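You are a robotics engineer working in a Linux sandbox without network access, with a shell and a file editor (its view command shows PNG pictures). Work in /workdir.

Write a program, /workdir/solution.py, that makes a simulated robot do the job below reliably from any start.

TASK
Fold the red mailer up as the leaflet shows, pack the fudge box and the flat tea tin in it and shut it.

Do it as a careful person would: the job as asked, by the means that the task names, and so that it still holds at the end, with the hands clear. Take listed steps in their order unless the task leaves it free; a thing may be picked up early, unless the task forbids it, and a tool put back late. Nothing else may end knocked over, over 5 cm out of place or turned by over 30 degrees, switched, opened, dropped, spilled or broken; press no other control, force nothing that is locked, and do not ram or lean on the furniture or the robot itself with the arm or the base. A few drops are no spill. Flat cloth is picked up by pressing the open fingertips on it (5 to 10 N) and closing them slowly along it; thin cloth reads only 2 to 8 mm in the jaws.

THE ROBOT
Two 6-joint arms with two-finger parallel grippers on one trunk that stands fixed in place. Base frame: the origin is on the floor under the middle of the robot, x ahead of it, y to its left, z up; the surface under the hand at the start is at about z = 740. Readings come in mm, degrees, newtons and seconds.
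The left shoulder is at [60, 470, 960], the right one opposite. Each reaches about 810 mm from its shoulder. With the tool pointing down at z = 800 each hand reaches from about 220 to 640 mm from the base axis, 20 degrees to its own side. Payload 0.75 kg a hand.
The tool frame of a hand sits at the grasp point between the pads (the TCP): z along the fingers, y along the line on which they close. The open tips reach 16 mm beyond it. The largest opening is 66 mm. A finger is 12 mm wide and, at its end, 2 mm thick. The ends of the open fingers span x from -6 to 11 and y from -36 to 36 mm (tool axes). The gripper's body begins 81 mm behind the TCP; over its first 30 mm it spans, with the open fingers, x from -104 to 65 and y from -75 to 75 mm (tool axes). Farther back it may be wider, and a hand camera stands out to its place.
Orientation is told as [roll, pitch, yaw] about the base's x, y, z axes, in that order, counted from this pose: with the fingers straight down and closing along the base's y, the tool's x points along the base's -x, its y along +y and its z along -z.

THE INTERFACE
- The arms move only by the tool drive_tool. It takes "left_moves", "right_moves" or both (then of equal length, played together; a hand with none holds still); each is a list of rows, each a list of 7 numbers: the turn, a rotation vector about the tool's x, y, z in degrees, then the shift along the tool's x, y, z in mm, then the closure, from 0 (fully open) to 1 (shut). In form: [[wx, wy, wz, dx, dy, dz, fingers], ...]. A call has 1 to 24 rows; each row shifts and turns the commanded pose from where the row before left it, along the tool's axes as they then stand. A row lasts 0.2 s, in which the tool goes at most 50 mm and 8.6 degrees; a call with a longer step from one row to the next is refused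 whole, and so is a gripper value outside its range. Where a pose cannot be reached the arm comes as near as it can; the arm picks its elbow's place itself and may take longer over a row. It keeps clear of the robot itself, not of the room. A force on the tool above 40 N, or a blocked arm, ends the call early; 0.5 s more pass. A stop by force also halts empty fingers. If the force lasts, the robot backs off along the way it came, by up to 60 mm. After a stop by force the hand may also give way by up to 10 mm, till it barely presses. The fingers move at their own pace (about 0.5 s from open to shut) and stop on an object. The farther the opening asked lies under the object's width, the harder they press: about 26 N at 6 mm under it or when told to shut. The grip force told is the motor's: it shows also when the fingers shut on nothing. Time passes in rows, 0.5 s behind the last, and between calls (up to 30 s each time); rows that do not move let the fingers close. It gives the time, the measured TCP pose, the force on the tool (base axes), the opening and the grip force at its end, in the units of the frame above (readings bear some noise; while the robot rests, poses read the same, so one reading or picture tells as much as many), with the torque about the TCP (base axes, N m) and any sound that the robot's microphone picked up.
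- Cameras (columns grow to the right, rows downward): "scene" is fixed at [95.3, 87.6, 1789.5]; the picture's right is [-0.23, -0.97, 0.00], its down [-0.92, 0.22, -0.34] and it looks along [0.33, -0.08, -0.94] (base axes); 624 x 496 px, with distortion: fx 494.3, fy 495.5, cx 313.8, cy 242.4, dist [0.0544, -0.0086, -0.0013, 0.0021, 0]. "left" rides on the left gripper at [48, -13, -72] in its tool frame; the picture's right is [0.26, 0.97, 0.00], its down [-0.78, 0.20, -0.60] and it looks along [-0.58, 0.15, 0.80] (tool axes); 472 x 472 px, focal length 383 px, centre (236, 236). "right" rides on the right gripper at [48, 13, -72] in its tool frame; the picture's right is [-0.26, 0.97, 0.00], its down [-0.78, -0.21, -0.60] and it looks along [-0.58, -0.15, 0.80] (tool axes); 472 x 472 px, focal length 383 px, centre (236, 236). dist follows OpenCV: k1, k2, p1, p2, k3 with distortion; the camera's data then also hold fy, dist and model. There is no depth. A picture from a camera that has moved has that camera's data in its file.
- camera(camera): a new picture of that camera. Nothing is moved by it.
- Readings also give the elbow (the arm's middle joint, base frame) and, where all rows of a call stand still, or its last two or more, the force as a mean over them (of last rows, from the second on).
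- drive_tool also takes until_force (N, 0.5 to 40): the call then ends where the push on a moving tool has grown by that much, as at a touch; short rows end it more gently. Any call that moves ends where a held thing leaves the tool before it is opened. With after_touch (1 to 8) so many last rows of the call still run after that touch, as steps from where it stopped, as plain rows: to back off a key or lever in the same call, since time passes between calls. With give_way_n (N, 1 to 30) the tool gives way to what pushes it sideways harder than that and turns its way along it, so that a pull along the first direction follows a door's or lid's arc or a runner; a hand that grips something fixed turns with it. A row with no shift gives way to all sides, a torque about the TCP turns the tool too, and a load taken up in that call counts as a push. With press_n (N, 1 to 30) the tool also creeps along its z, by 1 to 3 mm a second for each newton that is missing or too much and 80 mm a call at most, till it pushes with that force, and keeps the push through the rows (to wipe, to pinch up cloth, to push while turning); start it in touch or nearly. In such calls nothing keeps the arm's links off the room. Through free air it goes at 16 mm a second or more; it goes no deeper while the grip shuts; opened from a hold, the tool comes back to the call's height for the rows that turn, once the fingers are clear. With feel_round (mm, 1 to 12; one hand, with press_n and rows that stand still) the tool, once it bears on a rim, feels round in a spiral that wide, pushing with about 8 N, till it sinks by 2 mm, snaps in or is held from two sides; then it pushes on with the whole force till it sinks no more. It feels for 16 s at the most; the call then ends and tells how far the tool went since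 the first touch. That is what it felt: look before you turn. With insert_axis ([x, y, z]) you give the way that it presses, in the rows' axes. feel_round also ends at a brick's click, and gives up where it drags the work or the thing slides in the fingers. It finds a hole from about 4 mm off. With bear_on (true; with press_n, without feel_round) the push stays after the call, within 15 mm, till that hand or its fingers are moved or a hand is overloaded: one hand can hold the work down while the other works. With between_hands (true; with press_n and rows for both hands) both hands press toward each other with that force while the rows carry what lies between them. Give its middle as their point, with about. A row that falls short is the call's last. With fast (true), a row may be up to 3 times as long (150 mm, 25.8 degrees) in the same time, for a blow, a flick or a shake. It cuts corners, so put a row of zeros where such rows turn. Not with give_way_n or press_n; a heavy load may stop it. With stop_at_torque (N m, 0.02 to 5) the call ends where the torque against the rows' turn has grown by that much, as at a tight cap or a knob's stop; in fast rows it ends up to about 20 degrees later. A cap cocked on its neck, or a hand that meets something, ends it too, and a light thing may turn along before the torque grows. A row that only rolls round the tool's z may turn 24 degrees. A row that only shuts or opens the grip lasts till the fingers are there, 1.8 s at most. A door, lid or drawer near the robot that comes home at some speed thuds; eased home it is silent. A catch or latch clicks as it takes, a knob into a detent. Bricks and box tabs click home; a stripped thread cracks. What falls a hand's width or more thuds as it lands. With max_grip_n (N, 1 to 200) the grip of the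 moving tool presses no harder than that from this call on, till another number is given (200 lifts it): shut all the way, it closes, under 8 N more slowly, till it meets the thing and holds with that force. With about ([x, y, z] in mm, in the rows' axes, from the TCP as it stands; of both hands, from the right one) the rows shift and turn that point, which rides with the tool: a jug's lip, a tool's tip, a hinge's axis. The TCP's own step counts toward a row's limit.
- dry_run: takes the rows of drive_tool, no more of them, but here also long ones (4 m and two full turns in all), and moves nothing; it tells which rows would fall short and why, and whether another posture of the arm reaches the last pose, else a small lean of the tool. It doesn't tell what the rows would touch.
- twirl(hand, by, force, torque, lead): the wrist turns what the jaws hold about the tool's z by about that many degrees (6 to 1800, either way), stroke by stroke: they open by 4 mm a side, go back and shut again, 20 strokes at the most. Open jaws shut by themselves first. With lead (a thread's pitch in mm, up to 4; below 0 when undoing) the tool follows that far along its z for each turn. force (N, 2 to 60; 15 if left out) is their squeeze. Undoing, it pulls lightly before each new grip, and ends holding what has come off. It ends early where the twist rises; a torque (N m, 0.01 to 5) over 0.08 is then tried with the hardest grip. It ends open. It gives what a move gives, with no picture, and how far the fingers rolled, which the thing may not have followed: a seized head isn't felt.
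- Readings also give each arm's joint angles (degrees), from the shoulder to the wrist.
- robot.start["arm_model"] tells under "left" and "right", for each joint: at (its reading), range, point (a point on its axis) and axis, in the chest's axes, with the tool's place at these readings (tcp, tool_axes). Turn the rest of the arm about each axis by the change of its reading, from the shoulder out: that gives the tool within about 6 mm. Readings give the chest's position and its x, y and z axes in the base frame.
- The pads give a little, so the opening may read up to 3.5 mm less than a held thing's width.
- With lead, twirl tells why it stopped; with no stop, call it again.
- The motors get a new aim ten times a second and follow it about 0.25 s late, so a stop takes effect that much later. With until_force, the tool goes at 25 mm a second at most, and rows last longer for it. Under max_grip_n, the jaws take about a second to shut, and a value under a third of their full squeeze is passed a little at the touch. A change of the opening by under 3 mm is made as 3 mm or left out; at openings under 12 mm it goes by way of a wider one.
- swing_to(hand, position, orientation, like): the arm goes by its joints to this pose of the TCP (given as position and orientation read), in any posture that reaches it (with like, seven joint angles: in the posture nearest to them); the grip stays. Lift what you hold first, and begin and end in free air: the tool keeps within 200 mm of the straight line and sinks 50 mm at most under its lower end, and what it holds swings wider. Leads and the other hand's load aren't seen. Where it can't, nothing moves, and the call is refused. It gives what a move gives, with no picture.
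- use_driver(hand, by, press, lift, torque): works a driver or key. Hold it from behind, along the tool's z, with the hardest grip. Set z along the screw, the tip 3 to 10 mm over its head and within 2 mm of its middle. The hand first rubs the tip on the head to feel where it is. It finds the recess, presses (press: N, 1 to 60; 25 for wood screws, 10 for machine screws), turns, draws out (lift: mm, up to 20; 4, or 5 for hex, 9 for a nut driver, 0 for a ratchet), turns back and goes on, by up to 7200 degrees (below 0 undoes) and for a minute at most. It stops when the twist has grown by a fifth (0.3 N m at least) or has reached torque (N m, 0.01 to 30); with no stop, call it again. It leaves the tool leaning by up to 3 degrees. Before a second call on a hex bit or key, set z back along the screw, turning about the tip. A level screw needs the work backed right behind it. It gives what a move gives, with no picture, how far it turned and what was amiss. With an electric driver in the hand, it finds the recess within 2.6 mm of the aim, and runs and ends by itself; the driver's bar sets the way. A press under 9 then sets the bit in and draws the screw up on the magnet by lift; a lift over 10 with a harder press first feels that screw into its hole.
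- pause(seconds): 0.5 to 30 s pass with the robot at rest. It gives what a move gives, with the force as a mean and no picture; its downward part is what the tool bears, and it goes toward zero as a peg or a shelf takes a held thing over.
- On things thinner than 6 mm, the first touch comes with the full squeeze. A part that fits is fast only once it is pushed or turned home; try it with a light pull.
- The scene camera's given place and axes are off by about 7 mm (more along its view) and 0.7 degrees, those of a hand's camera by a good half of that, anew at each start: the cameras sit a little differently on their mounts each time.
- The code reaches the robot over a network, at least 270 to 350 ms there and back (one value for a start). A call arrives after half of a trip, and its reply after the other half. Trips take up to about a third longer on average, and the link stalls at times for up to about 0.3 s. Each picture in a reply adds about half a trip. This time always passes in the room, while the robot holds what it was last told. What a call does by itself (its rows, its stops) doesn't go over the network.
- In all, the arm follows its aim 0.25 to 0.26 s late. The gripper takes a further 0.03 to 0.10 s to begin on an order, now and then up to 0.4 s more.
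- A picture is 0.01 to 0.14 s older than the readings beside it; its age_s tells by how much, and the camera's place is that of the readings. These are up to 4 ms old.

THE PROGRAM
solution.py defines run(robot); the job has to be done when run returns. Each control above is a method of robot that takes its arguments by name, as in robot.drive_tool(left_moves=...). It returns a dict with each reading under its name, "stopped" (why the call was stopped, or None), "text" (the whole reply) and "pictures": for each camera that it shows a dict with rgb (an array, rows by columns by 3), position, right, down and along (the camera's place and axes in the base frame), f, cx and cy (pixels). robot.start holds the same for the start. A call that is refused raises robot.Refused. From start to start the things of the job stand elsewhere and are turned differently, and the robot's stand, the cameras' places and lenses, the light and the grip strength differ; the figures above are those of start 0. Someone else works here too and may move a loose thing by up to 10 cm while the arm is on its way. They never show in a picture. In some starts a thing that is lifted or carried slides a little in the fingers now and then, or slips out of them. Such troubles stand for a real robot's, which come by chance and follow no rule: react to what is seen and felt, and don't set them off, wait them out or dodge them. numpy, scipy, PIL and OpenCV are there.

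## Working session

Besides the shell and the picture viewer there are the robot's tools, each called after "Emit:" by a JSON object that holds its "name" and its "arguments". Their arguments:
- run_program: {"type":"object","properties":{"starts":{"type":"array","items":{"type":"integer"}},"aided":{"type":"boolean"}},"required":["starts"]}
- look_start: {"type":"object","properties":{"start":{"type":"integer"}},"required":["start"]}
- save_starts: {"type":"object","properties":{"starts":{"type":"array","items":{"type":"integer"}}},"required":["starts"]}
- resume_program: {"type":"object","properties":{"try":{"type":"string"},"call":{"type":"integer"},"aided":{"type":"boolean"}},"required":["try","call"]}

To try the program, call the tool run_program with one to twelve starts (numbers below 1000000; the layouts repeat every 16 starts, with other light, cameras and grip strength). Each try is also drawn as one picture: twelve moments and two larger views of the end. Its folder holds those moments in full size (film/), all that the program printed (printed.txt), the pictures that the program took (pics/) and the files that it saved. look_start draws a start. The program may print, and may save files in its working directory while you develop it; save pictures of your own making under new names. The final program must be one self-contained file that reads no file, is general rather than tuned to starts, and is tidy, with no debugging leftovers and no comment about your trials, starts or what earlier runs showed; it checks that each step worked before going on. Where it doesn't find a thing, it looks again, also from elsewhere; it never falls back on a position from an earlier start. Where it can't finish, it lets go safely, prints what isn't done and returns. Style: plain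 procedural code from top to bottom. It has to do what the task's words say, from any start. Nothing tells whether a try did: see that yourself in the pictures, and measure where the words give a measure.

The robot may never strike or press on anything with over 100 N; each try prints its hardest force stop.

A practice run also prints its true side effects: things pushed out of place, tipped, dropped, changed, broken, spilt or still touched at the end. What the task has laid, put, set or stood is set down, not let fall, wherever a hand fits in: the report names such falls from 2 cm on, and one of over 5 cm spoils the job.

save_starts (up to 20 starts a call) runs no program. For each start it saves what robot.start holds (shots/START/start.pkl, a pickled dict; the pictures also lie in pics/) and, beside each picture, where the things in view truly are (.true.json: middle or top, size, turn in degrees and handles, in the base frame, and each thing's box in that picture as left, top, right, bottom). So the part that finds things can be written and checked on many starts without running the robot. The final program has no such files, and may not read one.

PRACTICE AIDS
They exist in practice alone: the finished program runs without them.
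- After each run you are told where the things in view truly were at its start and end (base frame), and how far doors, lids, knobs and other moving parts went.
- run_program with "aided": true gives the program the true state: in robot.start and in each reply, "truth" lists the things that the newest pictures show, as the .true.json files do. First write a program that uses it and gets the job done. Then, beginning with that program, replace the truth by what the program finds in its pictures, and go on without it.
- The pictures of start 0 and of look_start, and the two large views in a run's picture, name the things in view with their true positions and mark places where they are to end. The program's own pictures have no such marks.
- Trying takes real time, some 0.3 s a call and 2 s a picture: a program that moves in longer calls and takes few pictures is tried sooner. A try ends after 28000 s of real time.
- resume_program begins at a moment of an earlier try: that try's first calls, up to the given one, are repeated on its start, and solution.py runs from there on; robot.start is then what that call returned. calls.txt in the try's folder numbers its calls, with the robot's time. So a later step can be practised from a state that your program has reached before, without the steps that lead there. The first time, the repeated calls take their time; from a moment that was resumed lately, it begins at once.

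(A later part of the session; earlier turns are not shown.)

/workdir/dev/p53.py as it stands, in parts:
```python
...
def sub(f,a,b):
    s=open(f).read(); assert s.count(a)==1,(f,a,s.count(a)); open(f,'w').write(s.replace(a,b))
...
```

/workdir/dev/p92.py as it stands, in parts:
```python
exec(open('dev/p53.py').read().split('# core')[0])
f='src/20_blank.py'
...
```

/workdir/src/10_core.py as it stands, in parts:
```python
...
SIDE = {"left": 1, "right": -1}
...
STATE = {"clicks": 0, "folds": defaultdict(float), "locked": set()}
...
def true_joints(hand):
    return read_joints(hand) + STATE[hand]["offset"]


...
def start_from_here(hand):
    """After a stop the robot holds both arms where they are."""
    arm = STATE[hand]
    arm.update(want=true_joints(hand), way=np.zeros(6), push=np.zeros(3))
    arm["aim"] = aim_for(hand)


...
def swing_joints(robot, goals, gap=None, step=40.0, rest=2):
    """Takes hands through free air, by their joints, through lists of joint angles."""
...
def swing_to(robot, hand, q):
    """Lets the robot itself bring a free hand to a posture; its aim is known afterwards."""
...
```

```bash
cd /workdir && cat src/10_core.py src/40_acts.py
```

```text
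import re
from collections import defaultdict

import cv2
import numpy as np
from scipy.ndimage import gaussian_filter, map_coordinates
from scipy.optimize import minimize
from scipy.spatial.transform import Rotation

# Lengths are in mm, angles in degrees, forces in N.

SIDE = {"left": 1, "right": -1}
OTHER = {"left": "right", "right": "left"}
TABLE = 740.0
UP = np.array([0.0, 0.0, 1.0])
STATE = {"clicks": 0, "folds": defaultdict(float), "locked": set()}


class Failed(Exception):
    """A step did not work."""


# ---------------------------------------------------------------- geometry

def unit(v):
    v = np.array(v, float)
    return v / np.linalg.norm(v)


def turn(vector):
    return Rotation.from_rotvec(vector, degrees=True).as_matrix()


def turn_of(matrix):
    return Rotation.from_matrix(matrix).as_rotvec(degrees=True)


def rot_x(a):
    c, s = np.cos(np.radians(a)), np.sin(np.radians(a))
    return np.array([[1, 0, 0], [0, c, -s], [0, s, c]])


def rot_y(a):
    c, s = np.cos(np.radians(a)), np.sin(np.radians(a))
    return np.array([[c, 0, s], [0, 1, 0], [-s, 0, c]])


def rot_z(a):
    c, s = np.cos(np.radians(a)), np.sin(np.radians(a))
    return np.array([[c, -s, 0], [s, c, 0], [0, 0, 1]])


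def cos(a):
    return np.cos(np.radians(a))


def sin(a):
    return np.sin(np.radians(a))


def heading(v):
    return np.degrees(np.arctan2(v[1], v[0]))


def wrap(a, period=360):
    return (a + period / 2) % period - period / 2


def frame(z, x):
    """Tool axes with the fingers along z and the tool's x as near as can be to x."""
    z, x = unit(z), np.array(x, float)
    x = unit(x - z * (x @ z))
    return np.column_stack([x, np.cross(z, x), z])


def fit(misfit, start, spread, scales, rounds=4, guess=None):
    """Least squares that heeds outliers less and less; `spread` is how far each unknown may be from `start`."""
    start, spread = np.array(start, float), np.array(spread, float)
    x, nudges = ((start if guess is None else guess) - start) / spread, np.minimum(0.02, 0.05 / spread)
    for scale in np.repeat(scales, rounds):
        r = misfit(start + x * spread)
        slopes = np.array([(misfit(start + (x + nudge) * spread) - r) / nudge.sum() for nudge in np.diag(nudges)]).T
        weighted = slopes.T / (1 + (r / scale) ** 2) / (2 * scale) ** 2
        x = x - np.linalg.solve(weighted @ slopes + np.eye(len(x)), weighted @ r + x)
    return start + x * spread


# ---------------------------------------------------------------- the arms

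FLANGE = np.array([[0.0, 0, 1], [0, 1, 0], [-1, 0, 0]])
TOOL_DOWN = np.diag([-1.0, 1, -1])
LIMITS = np.array([[-175, 175], [-104, 70], [2, 178], [-175, 175], [-105, 126], [-175, 175.0]])
FRICTION = np.array([0.16, 1.15, 0.45, 0.14, 0.17, 0.22])  # degrees that a moving joint trails its aim
STIFFNESS = np.array([2.5, 3.2, 3.2, 1.4, 2.2, 0.4])  # N m per degree
PARKED = np.array([-10.0, -10, 80, 0, 100, 0])
ALOFT = np.array([22.0, -4, 106])
WATCHING = np.r_[ALOFT, 14, 72, -82]  # the hand's camera sees the mailer from the side
SCANNING = np.array([22.0, -21, 91, -23, 109, -82])  # it looks down on its own side of the table
TIP = np.array([3.0, 0, 16])


def shoulder(hand):
    return np.array([60.0, 470 * SIDE[hand], 960])


def chain(hand, q):
    """TCP, tool axes, and a point on and the axis of each joint."""
    s, base = SIDE[hand], shoulder(hand)
    a0 = rot_z(-s * q[0])
    a1 = a0 @ rot_y(q[1])
    a2 = a1 @ rot_y(q[2] - 90)
    a3 = a2 @ rot_x(-s * q[3])
    a4 = a3 @ rot_y(q[4])
    a5 = a4 @ rot_x(-s * q[5])
    elbow = base + a1 @ [60, 0, 300]
    wrist = elbow + 300 * a2[:, 0]
    points = np.array([base, base, elbow, wrist, wrist, wrist])
    axes = np.array([-s * UP, a0[:, 1], a1[:, 1], -s * a2[:, 0], a3[:, 1], -s * a4[:, 0]])
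    return wrist + 199.7 * a5[:, 0], a5 @ FLANGE, points, axes


def forward(hand, q):
    return chain(hand, q)[:2]


def inverse(hand, p, axes, near=(0, 0, 0, 0, 60, 0)):
    """Joint angles for a TCP pose, or None where it is out of reach."""
    s, flange = SIDE[hand], axes @ FLANGE.T
    w = p - 199.7 * flange[:, 0] - shoulder(hand)
    span, upper, crook = np.linalg.norm(w), np.hypot(60, 300), np.arctan2(60, 300)
    if not 100 < span < upper + 299.5:
        return None
    at_shoulder = np.arccos((upper ** 2 + span ** 2 - 300 ** 2) / (2 * upper * span))
    at_elbow = np.arccos((upper ** 2 + 300 ** 2 - span ** 2) / (2 * upper * 300))
    lift = np.degrees(np.arctan2(np.hypot(w[0], w[1]), w[2]) - at_shoulder - crook)
    bend = np.degrees(np.pi - at_elbow + crook)
    m = (rot_z(heading(w)) @ rot_y(lift + bend - 90)).T @ flange
    found = [np.array([-s * heading(w), lift, bend, -s * heading((-k * m[2, 0], k * m[1, 0])),
                       k * np.degrees(np.arccos(np.clip(m[0, 0], -1, 1))), -s * heading((k * m[0, 2], k * m[0, 1]))])
             for k in (1, -1)]
    return min(found, key=lambda q: np.abs(q - near)[3:].sum())


def within_limits(q, margin=2):
    return q is not None and np.all(q > LIMITS[:, 0] + margin) and np.all(q < LIMITS[:, 1] - margin)


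def joint_torques(hand, q, point, force):
    _, _, points, axes = chain(hand, q)
    return (np.cross((point - points) / 1000, force) * axes).sum(1)


def sag(hand, q):
    """How far the joints settle beyond their aim under the arm's weight."""
    p, axes, points, _ = chain(hand, q)
    masses = ((0.8, 0.4 * points[0] + 0.6 * points[2]), (0.7, (points[2] + points[3]) / 2), (0.9, p - 125 * axes[:, 2]))
    out = rot_z(-SIDE[hand] * q[0])[:, 0]
    torque = sum(0.00981 * mass * (centre - points[0]) @ out for mass, centre in masses)
    return np.array([0, 1.4 + 0.22 * (torque - 7.3), 0.1, 0, 0, 0])


def read_pose(hand):
    reply = STATE["reply"]
    axes = Rotation.from_euler("xyz", reply[hand + "_orientation"], degrees=True).as_matrix() @ TOOL_DOWN
    return np.array(reply[hand + "_position"], float), axes


def read_joints(hand):
    told = np.delete(np.array(STATE["reply"][hand + "_joint angles"], float), 2)
    q = inverse(hand, *read_pose(hand), told)
    return told if q is None or np.abs(q - told).max() > 1 else (q + told) / 2


def true_joints(hand):
    return read_joints(hand) + STATE[hand]["offset"]


def true_pose(hand):
    """Where the TCP is, going by the readings and the calibration."""
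    q = read_joints(hand)
    corrected, axes = forward(hand, q + STATE[hand]["offset"])
    return read_pose(hand)[0] + corrected - forward(hand, q)[0], axes


def true_point(hand, point=TIP):
    p, axes = true_pose(hand)
    return p + axes @ point


def wanted_pose(hand):
    return forward(hand, STATE[hand]["want"])


def opening(hand):
    return STATE["reply"][hand + "_grip_width"]


def lag(hand):
    """How far the fingertips are from where they are wanted."""
    p, axes = wanted_pose(hand)
    return true_point(hand) - p - axes @ TIP


def force_on(hand):
    reply = STATE["reply"]
    return np.array(reply.get(hand + "_mean force", reply[hand + "_wrist_force"]), float)


def start_from_here(hand):
    """After a stop the robot holds both arms where they are."""
    arm = STATE[hand]
    arm.update(want=true_joints(hand), way=np.zeros(6), push=np.zeros(3))
    arm["aim"] = aim_for(hand)


def aim_for(hand):
    """The pose to command so that the soft joints come to the wanted angles and give the wanted push."""
    arm = STATE[hand]
    q = arm["want"]
    p, axes = forward(hand, q)
    load = joint_torques(hand, q, p + axes @ TIP, arm["push"]) / STIFFNESS
    aim = q - arm["offset"] - sag(hand, q) + FRICTION * arm["way"] + load
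    return forward(hand, np.clip(aim, LIMITS[:, 0] + 1, LIMITS[:, 1] - 1))


def send(robot, aims, **options):
    """Plays lists of (position, axes, closure), one list for each hand; returns how many rows were left by a stop."""
    count = len(next(iter(aims.values())))
    for first in range(0, count, 24):
        moves = {}
        for hand, poses in aims.items():
            p, axes = STATE[hand]["aim"]
            moves[hand + "_moves"] = []
            for p1, axes1, closure in poses[first:first + 24]:
                row = [*turn_of(axes.T @ axes1), *axes.T @ (p1 - p), closure]
                moves[hand + "_moves"].append([float(v) for v in row])
                p, axes = p1, axes1
            STATE[hand]["aim"] = p, axes
        STATE["reply"] = robot.drive_tool(**moves, **options)
        STATE["clicks"] += "click" in str(STATE["reply"].get("heard"))
        if STATE["reply"]["stopped"]:
            for hand in SIDE:
                start_from_here(hand)
            row = re.search(r"row (\d+)", STATE["reply"]["stopped"])
            return max(count - first - (int(row.group(1)) if row else 1) + 1, 1)
    return 0


def limit_grip(robot, hand, force=200):
    send(robot, {hand: [(*STATE[hand]["aim"], 1 - STATE[hand]["gap"] / 66)]}, max_grip_n=force)


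def aim_rows(paths, rest):
    """The poses to command for joint paths, and for each the step of the paths that it belongs to."""
    aims, steps = {hand: [] for hand in paths}, []

    def add_row(step):
        new = {hand: aim_for(hand) for hand in paths}
        old = {hand: aims[hand][-1][:2] if aims[hand] else STATE[hand]["aim"] for hand in paths}
        turns = {hand: turn_of(old[hand][1].T @ new[hand][1]) for hand in paths}
        parts = int(max(max(np.linalg.norm(new[h][0] - old[h][0]) / 48, np.linalg.norm(turns[h]) / 8.4) for h in paths)) + 1
        steps.extend([step] * parts)
        for hand in paths:
            for k in np.arange(1, parts + 1) / parts:
                aims[hand].append((old[hand][0] + k * (new[hand][0] - old[hand][0]), old[hand][1] @ turn(k * turns[hand]),
                                   float(np.clip(1 - STATE[hand]["gap"] / 66, 0, 1))))

    for i in range(max(len(path) for path in paths.values()) + rest):
        now = {hand: path[min(i, len(path) - 1)] for hand, path in paths.items()}
        reverses = False
        for hand, (q, _, _) in now.items():
            arm = STATE[hand]
            way = np.clip(arm["way"] + (q - arm["want"]) / 0.06, -1, 1)
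            reverses |= np.any((np.abs(way - arm["way"]) * FRICTION > 0.8) & (np.abs(q - arm["want"]) > 0.15))
            arm["way"] = way
        if reverses:
            add_row(i)
        for hand, (q, gap, push) in now.items():
            STATE[hand].update(want=q, gap=gap, push=push)
        add_row(i)
    return aims, steps


def follow(robot, paths, rest=1, carrying=False):
    """Plays lists of (true joint angles, opening, push), one list for each hand.

    Card that slides between the fingers counts to the robot as lost: that ends the move only while `carrying`."""
    for _ in range(6):
        holding = {hand: [(STATE[hand]["want"], STATE[hand]["gap"], STATE[hand]["push"])] for hand in SIDE
                   if hand not in paths and STATE[hand]["push"].any()}
        aims, steps = aim_rows(paths, rest)
        left = send(robot, aims)
        if not left:
            return
        if carrying or "held thing" not in STATE["reply"]["stopped"]:
            break
        paths = {hand: path[min(max(steps[-left] - 1, 0), len(path) - 1):] for hand, path in paths.items()}
        paths.update(holding)
        for hand, path in paths.items():
            STATE[hand]["gap"] = path[0][1]
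    raise Failed(f"a move was stopped ({STATE['reply']['stopped']})")


def station(point, axes, at=TIP, gap=None, push=(0, 0, 0)):
    """A pose on the way: the tool's point `at` lies on `point`; the opening and push are those on arrival."""
    return dict(point=np.array(point, float), axes=axes, at=np.array(at, float), gap=gap, push=np.array(push, float))


def plan(routes, step=6.0, swing=6.0):
    """Joint paths through lists of stations; the hands pass their n-th stations together."""
    paths = {hand: [] for hand in routes}
    now = {hand: (STATE[hand]["want"], STATE[hand]["gap"], STATE[hand]["push"]) for hand in routes}
    for i in range(max(len(route) for route in routes.values())):
        legs, rows = {}, 1
        for hand, route in routes.items():
            goal = route[min(i, len(route) - 1)]
            p, axes = forward(hand, now[hand][0])
            start, vector = p + axes @ goal["at"], turn_of(axes.T @ goal["axes"])
            gap = now[hand][1] if goal["gap"] is None else goal["gap"]
            legs[hand] = goal, start, axes, vector, gap
            rows = max(rows, np.linalg.norm(goal["point"] - start) / step, np.linalg.norm(vector) / swing,
                       abs(gap - now[hand][1]) / (4 * step), np.linalg.norm(goal["push"] - now[hand][2]) / 5)
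        rows = int(np.ceil(rows - 0.01))
        for hand, (goal, start, axes, vector, gap) in legs.items():
            q, gap0, push0 = now[hand]
            for k in np.arange(1, rows + 1) / rows:
                turned = axes @ turn(k * vector)
                point = start + k * (goal["point"] - start)
                q = inverse(hand, point - turned @ goal["at"], turned, q)
                if not within_limits(q, -3):
                    raise Failed(f"the {hand} arm cannot reach {np.round(point)}")
                paths[hand].append((q, gap0 + k * (gap - gap0), push0 + k * (goal["push"] - push0)))
            now[hand] = paths[hand][-1]
    return paths


def move(robot, routes, step=6.0, swing=6.0, rest=1, carrying=False):
    follow(robot, plan(routes, step, swing), rest, carrying)


def squeeze(robot, hand, gap):
    """Opens or shuts the jaws where they are, and gives the opening that they come to."""
    follow(robot, {hand: [(STATE[hand]["want"], gap, STATE[hand]["push"])]}, rest=3)
    return opening(hand)


def dwell(robot, seconds):
    """A crease that is held bent for a while springs back less."""
    STATE["reply"] = robot.pause(seconds=seconds)


def joint_line(hand, q0, q1, step=40.0):
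    count = 1
    while True:
        line = [q0 + (q1 - q0) * k / count for k in range(count + 1)]
        poses = [forward(hand, q) for q in line]
        if all(np.linalg.norm(a[0] - b[0]) < step and np.linalg.norm(turn_of(a[1].T @ b[1])) < 7.5
               for a, b in zip(poses, poses[1:])):
            return line[1:]
        count += max(1, count // 4)


def swing_joints(robot, goals, gap=None, step=40.0, rest=2):
    """Takes hands through free air, by their joints, through lists of joint angles."""
    paths = {}
    for hand, postures in goals.items():
        line = [STATE[hand]["want"]]
        for q in postures:
            line += joint_line(hand, line[-1], q, step)
        line.insert(-1, 0.3 * line[-2] + 0.7 * line[-1])
        paths[hand] = [(q, STATE[hand]["gap"] if gap is None else gap, np.zeros(3)) for q in line[1:]]
    follow(robot, paths, rest)


def swing_to(robot, hand, q):
    """Lets the robot itself bring a free hand to a posture; its aim is known afterwards."""
    before = dict(STATE[hand])
    STATE[hand].update(want=q, way=np.zeros(6), push=np.zeros(3))
    p, axes = aim_for(hand)
    angles = Rotation.from_matrix(axes @ TOOL_DOWN).as_euler("xyz", degrees=True)
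    try:
        STATE["reply"] = robot.swing_to(hand=hand, position=p.tolist(), orientation=angles.tolist(),
                                        like=np.insert(q, 2, 0).tolist())
    except robot.Refused as refusal:
        STATE[hand] = before
        raise Failed(f"a swing was refused ({refusal})")
    STATE[hand]["aim"] = p, axes
    if STATE["reply"]["stopped"]:
        for hand in SIDE:
            start_from_here(hand)


def take_arms(robot):
    """Parks both arms, out of the scene camera's way, at a known aim."""
    STATE["reply"] = robot.start
    for hand in SIDE:
        p, axes = read_pose(hand)
        picture = robot.start["pictures"][hand]
        STATE[hand] = dict(offset=np.zeros(6), gap=66.0, lens=axes.T @ (picture["position"] - p),
                           view=axes.T @ camera_axes(picture))
    for hand in SIDE:
        swing_to(robot, hand, PARKED)


# ---------------------------------------------------------------- working on the mailer

def along_box(v):
    return rot_z(STATE["box"][2]) @ np.array(v, float)


def tool(fingers, x):
    """Tool axes from directions in the mailer's frame."""
    return frame(along_box(fingers), along_box(x))


def own(hand, v):
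    """A point or direction that is told for the right hand, mirrored for the left."""
    return np.array(v, float) * [END[hand], 1, 1]


def leaning(hand, tilt, toward, roll):
    """Axes of a tool whose top leans to the heading `toward` and whose x has the heading `roll`.

    Headings count from the hand's own end of the mailer (0) to the lid (90)."""
    if hand == "left":
        toward, roll = 180 - toward, 180 - roll
    return rot_z(STATE["box"][2] + toward) @ rot_y(tilt) @ rot_z(roll - toward - 180) @ TOOL_DOWN


def spot(point, axes, at=TIP, gap=None, push=(0, 0, 0)):
    """A station in the mailer's frame."""
    return station(to_room(point), axes, at, gap, along_box(push))


def shifted(goal, by=(0, 0, 0), back=0.0, **changes):
    """A station without its push, moved in the mailer's frame and drawn back along the fingers."""
    return dict(goal, **{"point": goal["point"] + along_box(by) - back * goal["axes"][:, 2], "push": np.zeros(3), **changes})


def here(hand):
    return station(true_point(hand), wanted_pose(hand)[1])


def tip_place(hand, at=TIP):
    return to_box(true_point(hand, at))


def bent(name, angle):
    """The folds with one panel at an angle; an inner wall shares its angle with the narrow wall top."""
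    if name.endswith("inner"):
        top = np.interp(angle, [0, 105], [0, 90])
        return {**STATE["folds"], name: angle - top, name.replace("inner", "top"): top}
    return {**STATE["folds"], name: angle}


def crease(name, folds):
    """A panel's crease at its middle, the way out along the panel, and the way that its inner face looks."""
    _, out, place, _ = PANELS[name]
    axes, origin = panel_poses(folds)[name]
    return origin + axes @ (out * place + UP * CARD / 2), axes @ out, axes @ UP


def go_aloft(robot, hand):
    swing_joints(robot, {hand: [np.r_[ALOFT, STATE[hand]["want"][3:]]]}, rest=0)


def travel_to(robot, hand, q, gap=None):
    """Takes a free hand to a posture; the wrist turns high up at the side."""
    now = STATE[hand]["want"]
    postures = [np.r_[ALOFT, now[3:]], np.r_[ALOFT, q[3:]], q]
    if q[4] * now[4] < 0:
        middle = np.r_[ALOFT, (now[3:] + q[3:]) / 2]
        middle[4] = 25 * np.sign(now[4])
        swing_joints(robot, {hand: [postures.pop(0), middle]}, rest=0)
        swing_to(robot, hand, np.r_[middle[:4], 25 * np.sign(q[4]), middle[5]])
    swing_joints(robot, {hand: postures}, gap=gap)
    if np.linalg.norm(lag(hand)) > 12:
        say("resync", hand)
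        swing_to(robot, hand, q)


def travel(robot, hand, goal, near=(0, 0, 0, 0, 60, 0)):
    """Takes a free hand to a station, in the posture nearest to `near`."""
    q = inverse(hand, goal["point"] - goal["axes"] @ goal["at"], goal["axes"], near)
    if not within_limits(q):
        raise Failed(f"the {hand} arm cannot reach {np.round(goal['point'])}")
    travel_to(robot, hand, q, goal["gap"])


def watch(robot, hands, *names):
    """Brings free hands to where they see the mailer from the side, and measures it; the named folds may be far off."""
    for hand in hands:
        if np.abs(STATE[hand]["want"] - WATCHING).max() > 0.1:
            travel_to(robot, hand, WATCHING, 66.0)
    survey(robot, hands, names)


def lies_at(place, within):
    return np.all(np.abs((STATE["box"] - place) * [1, 1, 0] + wrap(STATE["box"][2] - place[2]) * UP) < within)


def check_hold(robot, holder, *names):
    """Looks whether the mailer is still where the holding hand went for it."""
    before = STATE["box"]
    watch(robot, [OTHER[holder]], *names)
    if not lies_at(before, [14, 14, 8]):
        raise Failed("the mailer has moved")


def check_grip(hand, what):
    if not 1.0 < opening(hand) < 5:
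        raise Failed(f"the {hand} hand has missed the {what}")


def leading_corner(axes, way=-UP):
    """The corner of the shut fingertips that comes first when they move along `way` in the mailer's frame."""
    return TIP + [5, 1.5, 0] * np.clip(5 * along_box(way) @ axes, -1, 1)


def finger_tip(axes, side, gap):
    """The inner edge of the tip of that open finger which lies towards `side`."""
    return TIP + [0, np.sign(axes[:, 1] @ along_box(side)) * gap / 2, 0]


def hold_down(robot, hand, place, lean, push=(0, 0, -14), above=(0, 0, 90)):
    axes = leaning(hand, *lean)
    goal = spot(own(hand, place), axes, leading_corner(axes), gap=0.0)
    travel(robot, hand, shifted(goal, own(hand, above)))
    move(robot, {hand: [shifted(goal, 12 * UP)]}, step=15, rest=0)
    move(robot, {hand: [goal, dict(goal, push=along_box(own(hand, push)))]}, step=4)
    return goal


def lift_off(robot, hands, by=70.0):
    goals = {hand: here(hand) for hand in hands}
    try:
        move(robot, {hand: [goal] for hand, goal in goals.items()}, rest=0)
    except Failed:
        print("Easing off was stopped; lifting from there.")
    move(robot, {hand: [shifted(goal, k * UP) for k in (8, by)] for hand, goal in goals.items()}, step=15)


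def prise_up(robot, hand, name, length, beside, x, force):
    """Butts an upright fingertip against the edge of a flat panel and lets friction take the panel up."""
    pivot, out, _ = crease(name, bent(name, 0))
    axes = tool(-UP - 0.14 * out, x)
    at = finger_tip(axes, out, 44)
    edge = (pivot + beside + out * length) * [1, 1, 0]
    travel(robot, hand, spot(edge + 6 * out + 70 * UP, axes, at, 44.0))
    move(robot, {hand: [spot(edge + 6 * out + 8 * UP, axes, at)]}, step=15, rest=0)
    move(robot, {hand: [spot(edge + 5 * out, axes, at, push=-7 * UP)]}, step=3)
    say("table", hand, at)
    move(robot, {hand: [spot(edge, axes, at, push=-force * out - 3 * UP)]}, step=2)
    say("edge", hand, at)
    beside = beside + out * np.clip((tip_place(hand, at) - edge) @ out, -4, 1)
    route = []
    for angle in np.linspace(0, 95, 12)[1:]:
        pivot, way, face = crease(name, bent(name, angle))
        route.append(spot(pivot + beside + way * length - face, axes, at, push=-force * cos(angle) * out - 5 * sin(angle) * UP))
    move(robot, {hand: route}, step=7, rest=0)
    say("top", hand, at)
    move(robot, {hand: [spot(pivot + beside + way * (length + 16), axes, at)]}, step=6)


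def let_go(robot, hand, gap=30.0):
    p, axes = wanted_pose(hand)
    goal = station(p + axes @ TIP, axes)
    move(robot, {hand: [goal, dict(goal, gap=gap)]}, step=3, rest=2)
    move(robot, {hand: [shifted(goal, 30 * UP, 50)]}, step=10, rest=0)
```

```bash
cd /workdir && cat > dev/p93.py <<'EOF'
exec(open('dev/p53.py').read().split('# core')[0])
sub('src/10_core.py','''    arm.update(want=true_joints(hand), way=np.zeros(6), push=np.zeros(3))
''','''    arm.update(want=true_joints(hand), way=np.zeros(6), push=np.zeros(3), sure=False)
''')
sub('src/10_core.py','''    """After a stop the robot holds both arms where they are."""''','''    """After a stop the robot holds both arms where they are; their aim can then only be guessed."""''')
sub('src/10_core.py','''    STATE[hand]["aim"] = p, axes
    if STATE["reply"]["stopped"]:
        for hand in SIDE:
            start_from_here(hand)

''','''    STATE[hand].update(aim=(p, axes), sure=True)
    if STATE["reply"]["stopped"]:
        for hand in SIDE:
            start_from_here(hand)

''')
sub('src/40_acts.py','''        swing_to(robot, hand, np.r_[middle[:4], 25 * np.sign(q[4]), middle[5]])
''','''        swing_to(robot, hand, np.r_[middle[:4], 25 * np.sign(q[4]), middle[5]])
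    elif not STATE[hand]["sure"] and abs(now[4]) > 20:
        swing_joints(robot, {hand: [postures.pop(0)]}, rest=0)
        swing_to(robot, hand, STATE[hand]["want"])
''')
EOF
python3 dev/p93.py && grep -n "sure" src/*.py && cat src/90_run.py dev/full.py && dev/b.sh dev/full.py
```

```text
src/10_core.py:212:    arm.update(want=true_joints(hand), way=np.zeros(6), push=np.zeros(3), sure=False)
src/10_core.py:227:    """Plays lists of (position, axes, closure), one list for each hand; returns how many rows were left by a stop."""
src/10_core.py:234:            for p1, axes1, closure in poses[first:first + 24]:
src/10_core.py:235:                row = [*turn_of(axes.T @ axes1), *axes.T @ (p1 - p), closure]
src/10_core.py:387:    STATE[hand].update(aim=(p, axes), sure=True)
src/35_survey.py:141:def measure(pictures, box, folds, names):
src/35_survey.py:167:    """Measures the mailer in new pictures; the named folds may be far from what is expected."""
src/35_survey.py:169:    box, folds, agreement = measure(pictures, STATE["box"], STATE["folds"], names)
src/40_acts.py:74:    elif not STATE[hand]["sure"] and abs(now[4]) > 20:
src/40_acts.py:92:    """Brings free hands to where they see the mailer from the side, and measures it; the named folds may be far off."""
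src/90_run.py:21:    """Draws both hands back and measures every fold.
src/90_run.py:23:    With its back wall half up the mailer topples onto the lid; then it can only be measured once it is held flat again."""
src/90_run.py:52:    """Sees that no item lies where the hands will work, and measures the mailer anew."""


# ---------------------------------------------------------------- the job

def withdraw(robot, hand):
    """Lets go of whatever a hand is at and takes it up and away; an item is set down at the side first."""
    limit_grip(robot, hand)
    if any(holds(hand, name) for name in SIZES):
        goal = item_grip(hand, np.array([380, SIDE[hand] * ASIDE, TRAY_PLACE[2]]))
        move(robot, {hand: [dict(here(hand), point=true_point(hand) * [1, 1, 0] + (TABLE + 95) * UP)]}, step=10, rest=0)
        move(robot, {hand: [shifted(goal, 90 * UP)]}, step=15, rest=0)
        set_down(robot, hand, goal)
    elif true_point(hand)[2] < TABLE + 230:
        gripping = 1.0 < opening(hand) < 60 and STATE[hand]["gap"] < opening(hand)
        goal = dict(here(hand), gap=min(opening(hand) + 12, 66) if gripping else None)
        move(robot, {hand: [goal, shifted(goal, 30 * UP, 70)]}, step=8, rest=0)
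    go_aloft(robot, hand)


def start_afresh(robot, step):
    """Draws both hands back and measures every fold.

    With its back wall half up the mailer topples onto the lid; then it can only be measured once it is held flat again."""
    for hand in SIDE:
        withdraw(robot, hand)
    try:
        watch(robot, SIDE, *FOLDS)
    except Failed:
        if step is not raise_wall:
            raise


def see_to(robot, what, step, *details):
    """Does a step, which tells whether it has worked; after trouble the hands draw back and all is looked at afresh."""
    trouble = None
    for _ in range(5):
        try:
            if trouble:
                start_afresh(robot, step)
            trouble = None
            if step(robot, *details):
                say("DONE " + what)
                return
        except Failed as failure:
            trouble = str(failure)
        print(f"Not yet done: {what}" + (f", since {trouble}." if trouble else "."))
        say(f"AGAIN {what} {trouble}")
    raise Failed(f"{what} has not worked")


def clear_way(robot):
    """Sees that no item lies where the hands will work, and measures the mailer anew."""
    clear = all([move_aside(robot, name) for name in SIZES])
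    watch(robot, SIDE)
    return clear


CLEARING = [("clearing room round the mailer", clear_way)]
STEPS = (CLEARING + [(f"standing the {wall} wall up", raise_wall, wall) for wall in ("front", "back")]
         + [(f"folding the {hand} ears in", fold_ears, hand) for hand in ("right", "left")]
         + CLEARING + [(f"rolling the {hand} side wall in", roll_side, hand) for hand in ("right", "left")]
         + [(f"packing the {name}", pack, name) for name in SIZES]
         + [(f"folding the lid's {hand} flaps", fold_flaps, hand) for hand in ("right", "left")]
         + [("shutting the lid", shut_lid, "left")])


def run(robot):
    to_do = list(STEPS)
    try:
        take_arms(robot)
        calibrate(robot)
        while to_do:
            see_to(robot, *to_do[0])
            to_do.pop(0)
        print("The mailer is folded, packed and shut.")
    except (Failed, robot.Refused) as failure:
        print(f"Giving up: {failure}. Not done: " + "; ".join(step[0] for step in to_do) + ".")
        for hand in SIDE:
            try:
                if "aim" in STATE[hand]:
                    withdraw(robot, hand)
            except (Failed, robot.Refused) as failure:
                print(f"The {hand} hand could not draw back: {failure}.")
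def main(robot):
    DEV['quiet']=1
    _run(robot)
built
```

Emit:
{"name": "run_program", "arguments": {"starts": [2011,2083,2060,2091,1004,1002,2003,2095,2020,2021,2022,2023]}}

```text
start 2011: the program ran to its end; ended at 1784 s after 643 calls; force stops 1, the hardest at 40 N; side effects: none; picture: runs/092_start2011/film.png
truly, at the start (base frame, mm): red mailer middle [398.0, 80.0, 741.0], turned -146.0 degrees; fudge box middle [460.0, 338.0, 748.0], turned 59.0 degrees; red mailer inside top [400.0, 76.0, 743.0], turned -146.0 degrees; flat tea tin middle [528.0, -288.0, 748.0], turned -57.0 degrees; red mailer right back ear middle [354.0, -46.0, 741.0], turned to 0.0 degrees (shut 90.0, open 0.0); red mailer right lid wing middle [406.0, -108.0, 741.0], turned to 0.0 degrees (shut 90.0, open 0.0); red mailer left front ear middle [443.0, 205.0, 741.0], turned to -0.0 degrees (shut 90.0, open 0.0); red mailer right wall top middle [274.0, -5.0, 741.0], turned to -0.0 degrees (shut 90.0, open 0.0); red mailer right inner wall middle [248.0, -22.0, 741.0], turned to 0.0 degrees (shut 90.0, open 0.0); red mailer right outer wall middle [301.0, 14.0, 741.0], turned to -0.0 degrees (shut 90.0, open 0.0); red mailer left inner wall middle [548.0, 181.0, 741.0], turned to -0.0 degrees (shut 90.0, open 0.0); red mailer left wall top middle [522.0, 164.0, 741.0], turned to -0.0 degrees (shut 90.0, open 0.0); red mailer left outer wall middle [495.0, 145.0, 741.0], turned to -0.0 degrees (shut 90.0, open 0.0); red mailer lid middle [488.0, -53.0, 741.0], turned to -0.0 degrees (shut 90.0, open 0.0); red mailer back wall middle [443.0, 13.0, 741.0], turned to -0.0 degrees (shut 90.0, open 0.0); red mailer front wall middle [353.0, 146.0,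 741.0], turned to 0.0 degrees (shut 90.0, open 0.0)
truly, at the end (base frame, mm): red mailer left wall top middle [397.0, 83.0, 799.0], turned to 91.9 degrees (shut 90.0, open 0.0); red mailer right wall top middle [391.0, -88.0, 799.0], turned to 93.4 degrees (shut 90.0, open 0.0); red mailer left outer wall middle [398.0, 86.0, 771.0], turned to 89.5 degrees (shut 90.0, open 0.0); red mailer right outer wall middle [391.0, -91.0, 771.0], turned to 89.5 degrees (shut 90.0, open 0.0); red mailer left lid wing middle [398.0, 74.0, 776.0], turned to 90.8 degrees (shut 90.0, open 0.0); red mailer left inner wall middle [397.0, 79.0, 771.0], turned to 87.3 degrees (shut 90.0, open 0.0); red mailer right lid wing middle [393.0, -80.0, 776.0], turned to 88.9 degrees (shut 90.0, open 0.0); red mailer right inner wall middle [391.0, -84.0, 771.0], turned to 85.9 degrees (shut 90.0, open 0.0); red mailer lid middle [395.0, -3.0, 797.0], turned to 91.4 degrees (shut 90.0, open 0.0); red mailer front wall middle [342.0, -1.0, 770.0], turned to 89.3 degrees (shut 90.0, open 0.0); red mailer tuck flap middle [345.0, -1.0, 769.0], turned to 88.1 degrees (shut 90.0, open 0.0); red mailer back wall middle [445.0, -4.0, 771.0], turned to 91.1 degrees (shut 90.0, open 0.0)
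truly, parts that move: red mailer right back ear turns from 90 (shut) to 0 (open) degrees: 0 at the start, -31.7 to 161.4 on the way, 89.4 at the end; red mailer right lid wing turns from 90 (shut) to 0 (open) degrees: 0 at the start, 0 to 163.1 on the way, 88.9 at the end; red mailer left front ear turns from 90 (shut) to 0 (open) degrees: -0 at the start, -27 to 165.4 on the way, 89.4 at the end; red mailer right wall top turns from 90 (shut) to 0 (open) degrees: -0 at the start, -0 to 95.1 on the way, 93.4 at the end; red mailer right inner wall turns from 90 (shut) to 0 (open) degrees: 0 at the start, -8.8 to 110.4 on the way, 85.9 at the end; red mailer right outer wall turns from 90 (shut) to 0 (open) degrees: -0 at the start, -0.3 to 90.5 on the way, 89.5 at the end; red mailer left inner wall turns from 90 (shut) to 0 (open) degrees: -0 at the start, -0 to 109.5 on the way, 87.3 at the end; red mailer left wall top turns from 90 (shut) to 0 (open) degrees: -0 at the start, -3.5 to 98.2 on the way, 91.9 at the end
The flat mailer has stuck on its way.
The mailer is folded, packed and shut.

start 2083: the program ran to its end; ended at 1966 s after 700 calls; force stops 0; side effects: none; picture: runs/092_start2083/film.png
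truly, at the start (base frame, mm): red mailer middle [381.0, 89.0, 741.0], turned -154.0 degrees; fudge box middle [421.0, 300.0, 748.0], turned -4.0 degrees; red mailer inside top [383.0, 85.0, 743.0], turned -154.0 degrees; flat tea tin middle [393.0, -224.0, 748.0], turned 11.0 degrees; red mailer right lid wing middle [364.0, -98.0, 741.0], turned to 0.0 degrees (shut 90.0, open 0.0); red mailer right back ear middle [320.0, -30.0, 741.0], turned to 0.0 degrees (shut 90.0, open 0.0); red mailer lid middle [452.0, -54.0, 741.0], turned to -0.0 degrees (shut 90.0, open 0.0); red mailer back wall middle [417.0, 16.0, 741.0], turned to -0.0 degrees (shut 90.0, open 0.0); red mailer right outer wall middle [276.0, 37.0, 741.0], turned to -0.0 degrees (shut 90.0, open 0.0); red mailer right wall top middle [247.0, 22.0, 741.0], turned to -0.0 degrees (shut 90.0, open 0.0); red mailer tuck flap middle [485.0, -122.0, 741.0], turned to -0.0 degrees (shut 90.0, open 0.0); red mailer right inner wall middle [218.0, 8.0, 741.0], turned to -0.0 degrees (shut 90.0, open 0.0); red mailer left lid wing middle [540.0, -11.0, 741.0], turned to 0.0 degrees (shut 90.0, open 0.0); red mailer right front ear middle [250.0, 112.0, 741.0], turned to -0.0 degrees (shut 90.0, open 0.0); red mailer left front ear middle [442.0, 207.0, 741.0], turned to -0.0 degrees (shut 90.0, open 0.0); red mailer left back ear middle [512.0, 65.0, 741.0], turned to 0.0 degrees (shut 90.0, open 0.0)
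truly, at the end (base frame, mm): red mailer right wall top middle [375.0, -91.0, 799.0], turned to 93.4 degrees (shut 90.0, open 0.0); red mailer left wall top middle [378.0, 79.0, 799.0], turned to 93.9 degrees (shut 90.0, open 0.0); red mailer right outer wall middle [375.0, -94.0, 771.0], turned to 89.5 degrees (shut 90.0, open 0.0); red mailer right lid wing middle [376.0, -83.0, 776.0], turned to 88.9 degrees (shut 90.0, open 0.0); red mailer right inner wall middle [375.0, -87.0, 771.0], turned to 85.9 degrees (shut 90.0, open 0.0); red mailer left outer wall middle [378.0, 83.0, 771.0], turned to 89.5 degrees (shut 90.0, open 0.0); red mailer left lid wing middle [378.0, 71.0, 776.0], turned to 89.3 degrees (shut 90.0, open 0.0); red mailer left inner wall middle [378.0, 76.0, 771.0], turned to 85.4 degrees (shut 90.0, open 0.0); red mailer lid middle [377.0, -6.0, 797.0], turned to 91.4 degrees (shut 90.0, open 0.0); red mailer front wall middle [324.0, -5.0, 770.0], turned to 89.2 degrees (shut 90.0, open 0.0); red mailer tuck flap middle [327.0, -5.0, 769.0], turned to 88.2 degrees (shut 90.0, open 0.0); red mailer back wall middle [427.0, -7.0, 771.0], turned to 91.2 degrees (shut 90.0, open 0.0)
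truly, parts that move: red mailer right lid wing turns from 90 (shut) to 0 (open) degrees: 0 at the start, -0.2 to 160.4 on the way, 88.9 at the end; red mailer right back ear turns from 90 (shut) to 0 (open) degrees: 0 at the start, -31.3 to 160.9 on the way, 89.4 at the end; red mailer lid turns from 90 (shut) to 0 (open) degrees: -0 at the start, -23 to 91.4 on the way, 91.4 at the end; red mailer back wall turns from 90 (shut) to 0 (open) degrees: -0 at the start, -0 to 145.1 on the way, 91.2 at the end; red mailer right outer wall turns from 90 (shut) to 0 (open) degrees: -0 at the start, -0.3 to 90.9 on the way, 89.5 at the end; red mailer right wall top turns from 90 (shut) to 0 (open) degrees: -0 at the start, -0.4 to 95.3 on the way, 93.4 at the end; red mailer tuck flap turns from 90 (shut) to 0 (open) degrees: -0 at the start, -0 to 126.4 on the way, 88.2 at the end; red mailer right inner wall turns from 90 (shut) to 0 (open) degrees: -0 at the start, -0 to 109.7 on the way, 85.9 at the end
The mailer is folded, packed and shut.

start 2060: the program ran to its end; ended at 1681 s after 607 calls; force stops 0; side effects: none; picture: runs/092_start2060/film.png
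truly, at the start (base frame, mm): red mailer middle [372.0, -49.0, 741.0], turned -102.0 degrees; fudge box middle [351.0, 414.0, 748.0], turned 106.0 degrees; red mailer inside top [376.0, -50.0, 743.0], turned -102.0 degrees; flat tea tin middle [360.0, -397.0, 748.0], turned 118.0 degrees; red mailer right inner wall middle [334.0, -226.0, 741.0], turned to -0.0 degrees (shut 90.0, open 0.0); red mailer right wall top middle [341.0, -196.0, 741.0], turned to -0.0 degrees (shut 90.0, open 0.0); red mailer right outer wall middle [348.0, -164.0, 741.0], turned to -0.0 degrees (shut 90.0, open 0.0); red mailer right back ear middle [427.0, -171.0, 741.0], turned to 0.0 degrees (shut 90.0, open 0.0); red mailer right front ear middle [272.0, -138.0, 741.0], turned to -0.0 degrees (shut 90.0, open 0.0); red mailer right lid wing middle [508.0, -179.0, 741.0], turned to 0.0 degrees (shut 90.0, open 0.0); red mailer back wall middle [451.0, -66.0, 741.0], turned to -0.0 degrees (shut 90.0, open 0.0); red mailer left front ear middle [318.0, 72.0, 741.0], turned to -0.0 degrees (shut 90.0, open 0.0); red mailer front wall middle [294.0, -32.0, 741.0], turned to 0.0 degrees (shut 90.0, open 0.0); red mailer lid middle [528.0, -83.0, 741.0], turned to -0.0 degrees (shut 90.0, open 0.0); red mailer left wall top middle [404.0, 97.0, 741.0], turned to -0.0 degrees (shut 90.0, open 0.0); red mailer left outer wall middle [397.0, 66.0, 741.0], turned to -0.0 degrees (shut 90.0, open 0.0)
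truly, at the end (base frame, mm): red mailer right wall top middle [397.0, -86.0, 799.0], turned to 93.3 degrees (shut 90.0, open 0.0); red mailer left wall top middle [391.0, 85.0, 799.0], turned to 93.1 degrees (shut 90.0, open 0.0); red mailer right outer wall middle [397.0, -89.0, 771.0], turned to 89.5 degrees (shut 90.0, open 0.0); red mailer right lid wing middle [397.0, -78.0, 776.0], turned to 88.9 degrees (shut 90.0, open 0.0); red mailer right inner wall middle [397.0, -82.0, 771.0], turned to 86.0 degrees (shut 90.0, open 0.0); red mailer left outer wall middle [391.0, 88.0, 771.0], turned to 89.5 degrees (shut 90.0, open 0.0); red mailer left lid wing middle [392.0, 77.0, 776.0], turned to 88.9 degrees (shut 90.0, open 0.0); red mailer left inner wall middle [391.0, 81.0, 771.0], turned to 86.2 degrees (shut 90.0, open 0.0); red mailer lid middle [394.0, -1.0, 797.0], turned to 91.3 degrees (shut 90.0, open 0.0); red mailer front wall middle [342.0, -2.0, 770.0], turned to 89.2 degrees (shut 90.0, open 0.0); red mailer tuck flap middle [345.0, -2.0, 770.0], turned to 88.2 degrees (shut 90.0, open 0.0); red mailer back wall middle [445.0, 1.0, 771.0], turned to 91.2 degrees (shut 90.0, open 0.0)
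truly, parts that move: red mailer right inner wall turns from 90 (shut) to 0 (open) degrees: -0 at the start, -0.1 to 109.6 on the way, 86 at the end; red mailer right wall top turns from 90 (shut) to 0 (open) degrees: -0 at the start, -0 to 95.1 on the way, 93.3 at the end; red mailer right outer wall turns from 90 (shut) to 0 (open) degrees: -0 at the start, -0.1 to 90.9 on the way, 89.5 at the end; red mailer right back ear turns from 90 (shut) to 0 (open) degrees: 0 at the start, -30.2 to 164.6 on the way, 89.4 at the end; red mailer right front ear turns from 90 (shut) to 0 (open) degrees: -0 at the start, -24.6 to 165.7 on the way, 89.4 at the end; red mailer right lid wing turns from 90 (shut) to 0 (open) degrees: 0 at the start, -1.4 to 161.4 on the way, 88.9 at the end; red mailer back wall turns from 90 (shut) to 0 (open) degrees: -0 at the start, -0 to 144.6 on the way, 91.2 at the end; red mailer left front ear turns from 90 (shut) to 0 (open) degrees: -0 at the start, -24.6 to 166.3 on the way, 89.4 at the end
The mailer is folded, packed and shut.

start 2091: the program ran to its end; ended at 1663 s after 622 calls; force stops 0; side effects: none; picture: runs/092_start2091/film.png
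truly, at the start (base frame, mm): red mailer middle [398.0, 80.0, 741.0], turned -146.0 degrees; fudge box middle [460.0, 338.0, 748.0], turned 59.0 degrees; red mailer inside top [400.0, 76.0, 743.0], turned -146.0 degrees; flat tea tin middle [528.0, -287.0, 748.0], turned -57.0 degrees; red mailer right lid wing middle [407.0, -108.0, 741.0], turned to 0.0 degrees (shut 90.0, open 0.0); red mailer right back ear middle [354.0, -46.0, 741.0], turned to 0.0 degrees (shut 90.0, open 0.0); red mailer lid middle [488.0, -52.0, 741.0], turned to -0.0 degrees (shut 90.0, open 0.0); red mailer tuck flap middle [530.0, -115.0, 741.0], turned to -0.0 degrees (shut 90.0, open 0.0); red mailer back wall middle [443.0, 13.0, 741.0], turned to -0.0 degrees (shut 90.0, open 0.0); red mailer right outer wall middle [301.0, 14.0, 741.0], turned to -0.0 degrees (shut 90.0, open 0.0); red mailer right wall top middle [274.0, -4.0, 741.0], turned to -0.0 degrees (shut 90.0, open 0.0); red mailer right inner wall middle [248.0, -22.0, 741.0], turned to 0.0 degrees (shut 90.0, open 0.0); red mailer front wall middle [353.0, 146.0, 741.0], turned to 0.0 degrees (shut 90.0, open 0.0); red mailer left front ear middle [443.0, 205.0, 741.0], turned to -0.0 degrees (shut 90.0, open 0.0); red mailer left lid wing middle [569.0, 2.0, 741.0], turned to 0.0 degrees (shut 90.0, open 0.0); red mailer left outer wall middle [495.0, 146.0, 741.0], turned to -0.0 degrees (shut 90.0, open 0.0)
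truly, at the end (base frame, mm): red mailer left wall top middle [394.0, 82.0, 799.0], turned to 93.2 degrees (shut 90.0, open 0.0); red mailer right wall top middle [397.0, -89.0, 799.0], turned to 94.2 degrees (shut 90.0, open 0.0); red mailer left outer wall middle [394.0, 85.0, 771.0], turned to 89.5 degrees (shut 90.0, open 0.0); red mailer right outer wall middle [397.0, -92.0, 771.0], turned to 89.5 degrees (shut 90.0, open 0.0); red mailer left lid wing middle [395.0, 74.0, 776.0], turned to 88.9 degrees (shut 90.0, open 0.0); red mailer right lid wing middle [397.0, -81.0, 776.0], turned to 88.9 degrees (shut 90.0, open 0.0); red mailer left inner wall middle [394.0, 78.0, 771.0], turned to 86.1 degrees (shut 90.0, open 0.0); red mailer right inner wall middle [396.0, -85.0, 771.0], turned to 85.0 degrees (shut 90.0, open 0.0); red mailer lid middle [396.0, -3.0, 797.0], turned to 91.4 degrees (shut 90.0, open 0.0); red mailer front wall middle [343.0, -4.0, 770.0], turned to 89.2 degrees (shut 90.0, open 0.0); red mailer tuck flap middle [346.0, -4.0, 769.0], turned to 88.2 degrees (shut 90.0, open 0.0); red mailer back wall middle [446.0, -3.0, 771.0], turned to 91.2 degrees (shut 90.0, open 0.0)
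truly, parts that move: red mailer right lid wing turns from 90 (shut) to 0 (open) degrees: 0 at the start, -0.3 to 163.5 on the way, 88.9 at the end; red mailer right back ear turns from 90 (shut) to 0 (open) degrees: 0 at the start, -32.3 to 163 on the way, 89.4 at the end; red mailer lid turns from 90 (shut) to 0 (open) degrees: -0 at the start, -27.6 to 91.4 on the way, 91.4 at the end; red mailer tuck flap turns from 90 (shut) to 0 (open) degrees: -0 at the start, -0 to 126.4 on the way, 88.2 at the end; red mailer back wall turns from 90 (shut) to 0 (open) degrees: -0 at the start, -0 to 145.3 on the way, 91.2 at the end; red mailer right outer wall turns from 90 (shut) to 0 (open) degrees: -0 at the start, -0.2 to 91.1 on the way, 89.5 at the end; red mailer right wall top turns from 90 (shut) to 0 (open) degrees: -0 at the start, -0.5 to 94.6 on the way, 94.2 at the end; red mailer right inner wall turns from 90 (shut) to 0 (open) degrees: 0 at the start, -0.1 to 109.6 on the way, 85 at the end
The mailer is folded, packed and shut.

start 1004: the program ran to its end; ended at 1265 s after 456 calls; force stops 6, the hardest at 53 N; side effects: gift mailer back is still touched; gift fudge is still touched; gift mailer front is still touched; picture: runs/092_start1004/film.png
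truly, at the start (base frame, mm): red mailer middle [372.0, -49.0, 741.0], turned -102.0 degrees; red mailer inside top [376.0, -50.0, 743.0], turned -102.0 degrees; flat tea tin middle [360.0, -397.0, 748.0], turned 118.0 degrees; red mailer left inner wall middle [411.0, 128.0, 741.0], turned to -0.0 degrees (shut 90.0, open 0.0); red mailer left wall top middle [404.0, 97.0, 741.0], turned to -0.0 degrees (shut 90.0, open 0.0); red mailer left outer wall middle [397.0, 66.0, 741.0], turned to -0.0 degrees (shut 90.0, open 0.0); red mailer left front ear middle [318.0, 72.0, 741.0], turned to -0.0 degrees (shut 90.0, open 0.0); red mailer left back ear middle [472.0, 39.0, 741.0], turned to 0.0 degrees (shut 90.0, open 0.0); red mailer front wall middle [294.0, -32.0, 741.0], turned to 0.0 degrees (shut 90.0, open 0.0); red mailer right outer wall middle [348.0, -164.0, 741.0], turned to -0.0 degrees (shut 90.0, open 0.0); red mailer right wall top middle [341.0, -196.0, 741.0], turned to -0.0 degrees (shut 90.0, open 0.0); red mailer left lid wing middle [549.0, 13.0, 741.0], turned to 0.0 degrees (shut 90.0, open 0.0); red mailer right front ear middle [272.0, -138.0, 741.0], turned to -0.0 degrees (shut 90.0, open 0.0); red mailer right inner wall middle [334.0, -226.0, 741.0], turned to -0.0 degrees (shut 90.0, open 0.0); red mailer back wall middle [451.0, -66.0, 741.0], turned to -0.0 degrees (shut 90.0, open 0.0); red mailer right back ear middle [427.0, -171.0, 741.0], turned to 0.0 degrees (shut 90.0, open 0.0)
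truly, at the end (base frame, mm): fudge box middle [384.0, 386.0, 782.0], turned 91.0 degrees; red mailer inside top [342.0, 391.0, 772.0], turned -84.0 degrees; flat tea tin middle [360.0, -397.0, 748.0], turned 118.0 degrees; red mailer back wall middle [399.0, 397.0, 761.0], turned to 82.8 degrees (shut 90.0, open 0.0); red mailer lid middle [461.0, 404.0, 809.0], turned to -10.0 degrees (shut 90.0, open 0.0); red mailer front wall middle [315.0, 388.0, 830.0], turned to 85.0 degrees (shut 90.0, open 0.0); red mailer left inner wall middle [348.0, 473.0, 797.0], turned to 96.9 degrees (shut 90.0, open 0.0); red mailer right wall top middle [384.0, 310.0, 819.0], turned to 82.1 degrees (shut 90.0, open 0.0); red mailer right outer wall middle [366.0, 304.0, 796.0], turned to 89.5 degrees (shut 90.0, open 0.0); red mailer right lid wing middle [472.0, 307.0, 809.0], turned to 0.2 degrees (shut 90.0, open 0.0); red mailer tuck flap middle [523.0, 411.0, 850.0], turned to -0.0 degrees (shut 90.0, open 0.0)
truly, parts that move: red mailer left inner wall turns from 90 (shut) to 0 (open) degrees: -0 at the start, -0 to 109.1 on the way, 96.9 at the end; red mailer left wall top turns from 90 (shut) to 0 (open) degrees: -0 at the start, -3.7 to 98.4 on the way, 82.3 at the end; red mailer left outer wall turns from 90 (shut) to 0 (open) degrees: -0 at the start, -3.9 to 90.5 on the way, 89.5 at the end; red mailer left front ear turns from 90 (shut) to 0 (open) degrees: -0 at the start, -27.2 to 166.2 on the way, 89.4 at the end; red mailer left back ear turns from 90 (shut) to 0 (open) degrees: 0 at the start, -23.8 to 160.1 on the way, 89.4 at the end; red mailer front wall turns from 90 (shut) to 0 (open) degrees: 0 at the start, 0 to 146.2 on the way, 85 at the end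; red mailer right outer wall turns from 90 (shut) to 0 (open) degrees: -0 at the start, -0.2 to 90.5 on the way, 89.5 at the end; red mailer right wall top turns from 90 (shut) to 0 (open) degrees: -0 at the start, -0 to 95.2 on the way, 82.1 at the end
Not yet done: packing the fudge box, since a move was stopped (stopped in row 4 (left hand): the force on the tool passed its limit at 40 N (the readings are from after the stop); the commanded pose is now the measured one).
Not yet done: packing the fudge box, since a move was stopped (stopped in row 11 (left hand): the force on the tool passed its limit at 53 N (the readings are from after the stop); the commanded pose is now the measured one).
Not yet done: packing the fudge box, since a move was stopped (stopped in row 11 (left hand): the force on the tool passed its limit at 44 N (the readings are from after the stop); the commanded pose is now the measured one).
Not yet done: packing the fudge box, since a move was stopped (stopped in row 11 (left hand): the force on the tool passed its limit at 48 N (the readings are from after the stop); the commanded pose is now the measured one).
Not yet done: packing the fudge box, since a move was stopped (stopped in row 11 (left hand): the force on the tool passed its limit at 51 N (the readings are from after the stop); the commanded pose is now the measured one).
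Giving up: packing the fudge box has not worked. Not done: packing the fudge box; packing the flat tea tin; folding the lid's right flaps; folding the lid's left flaps; shutting the lid.
The left hand could not draw back: a move was stopped (stopped in row 12 (left hand): the force on the tool passed its limit at 48 N (the readings are from after the stop); the commanded pose is now the measured one).

start 1002: the program ran to its end; ended at 1622 s after 600 calls; force stops 1, the hardest at 40 N; side effects: none; picture: runs/092_start1002/film.png
truly, at the start (base frame, mm): red mailer middle [366.0, -89.0, 741.0], turned -137.0 degrees; fudge box middle [296.0, 330.0, 748.0], turned -81.0 degrees; red mailer inside top [369.0, -92.0, 743.0], turned -137.0 degrees; flat tea tin middle [267.0, -403.0, 748.0], turned 108.0 degrees; red mailer left front ear middle [390.0, 42.0, 741.0], turned to -0.0 degrees (shut 90.0, open 0.0); red mailer front wall middle [311.0, -30.0, 741.0], turned to 0.0 degrees (shut 90.0, open 0.0); red mailer left outer wall middle [452.0, -9.0, 741.0], turned to -0.0 degrees (shut 90.0, open 0.0); red mailer left wall top middle [475.0, 13.0, 741.0], turned to -0.0 degrees (shut 90.0, open 0.0); red mailer left inner wall middle [498.0, 35.0, 741.0], turned to -0.0 degrees (shut 90.0, open 0.0); red mailer right lid wing middle [403.0, -273.0, 741.0], turned to 0.0 degrees (shut 90.0, open 0.0); red mailer right front ear middle [233.0, -104.0, 741.0], turned to -0.0 degrees (shut 90.0, open 0.0); red mailer right back ear middle [341.0, -220.0, 741.0], turned to 0.0 degrees (shut 90.0, open 0.0); red mailer left back ear middle [498.0, -73.0, 741.0], turned to 0.0 degrees (shut 90.0, open 0.0); red mailer lid middle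 [475.0, -205.0, 741.0], turned to -0.0 degrees (shut 90.0, open 0.0); red mailer tuck flap middle [526.0, -260.0, 741.0], turned to -0.0 degrees (shut 90.0, open 0.0); red mailer back wall middle [421.0, -148.0, 741.0], turned to -0.0 degrees (shut 90.0, open 0.0)
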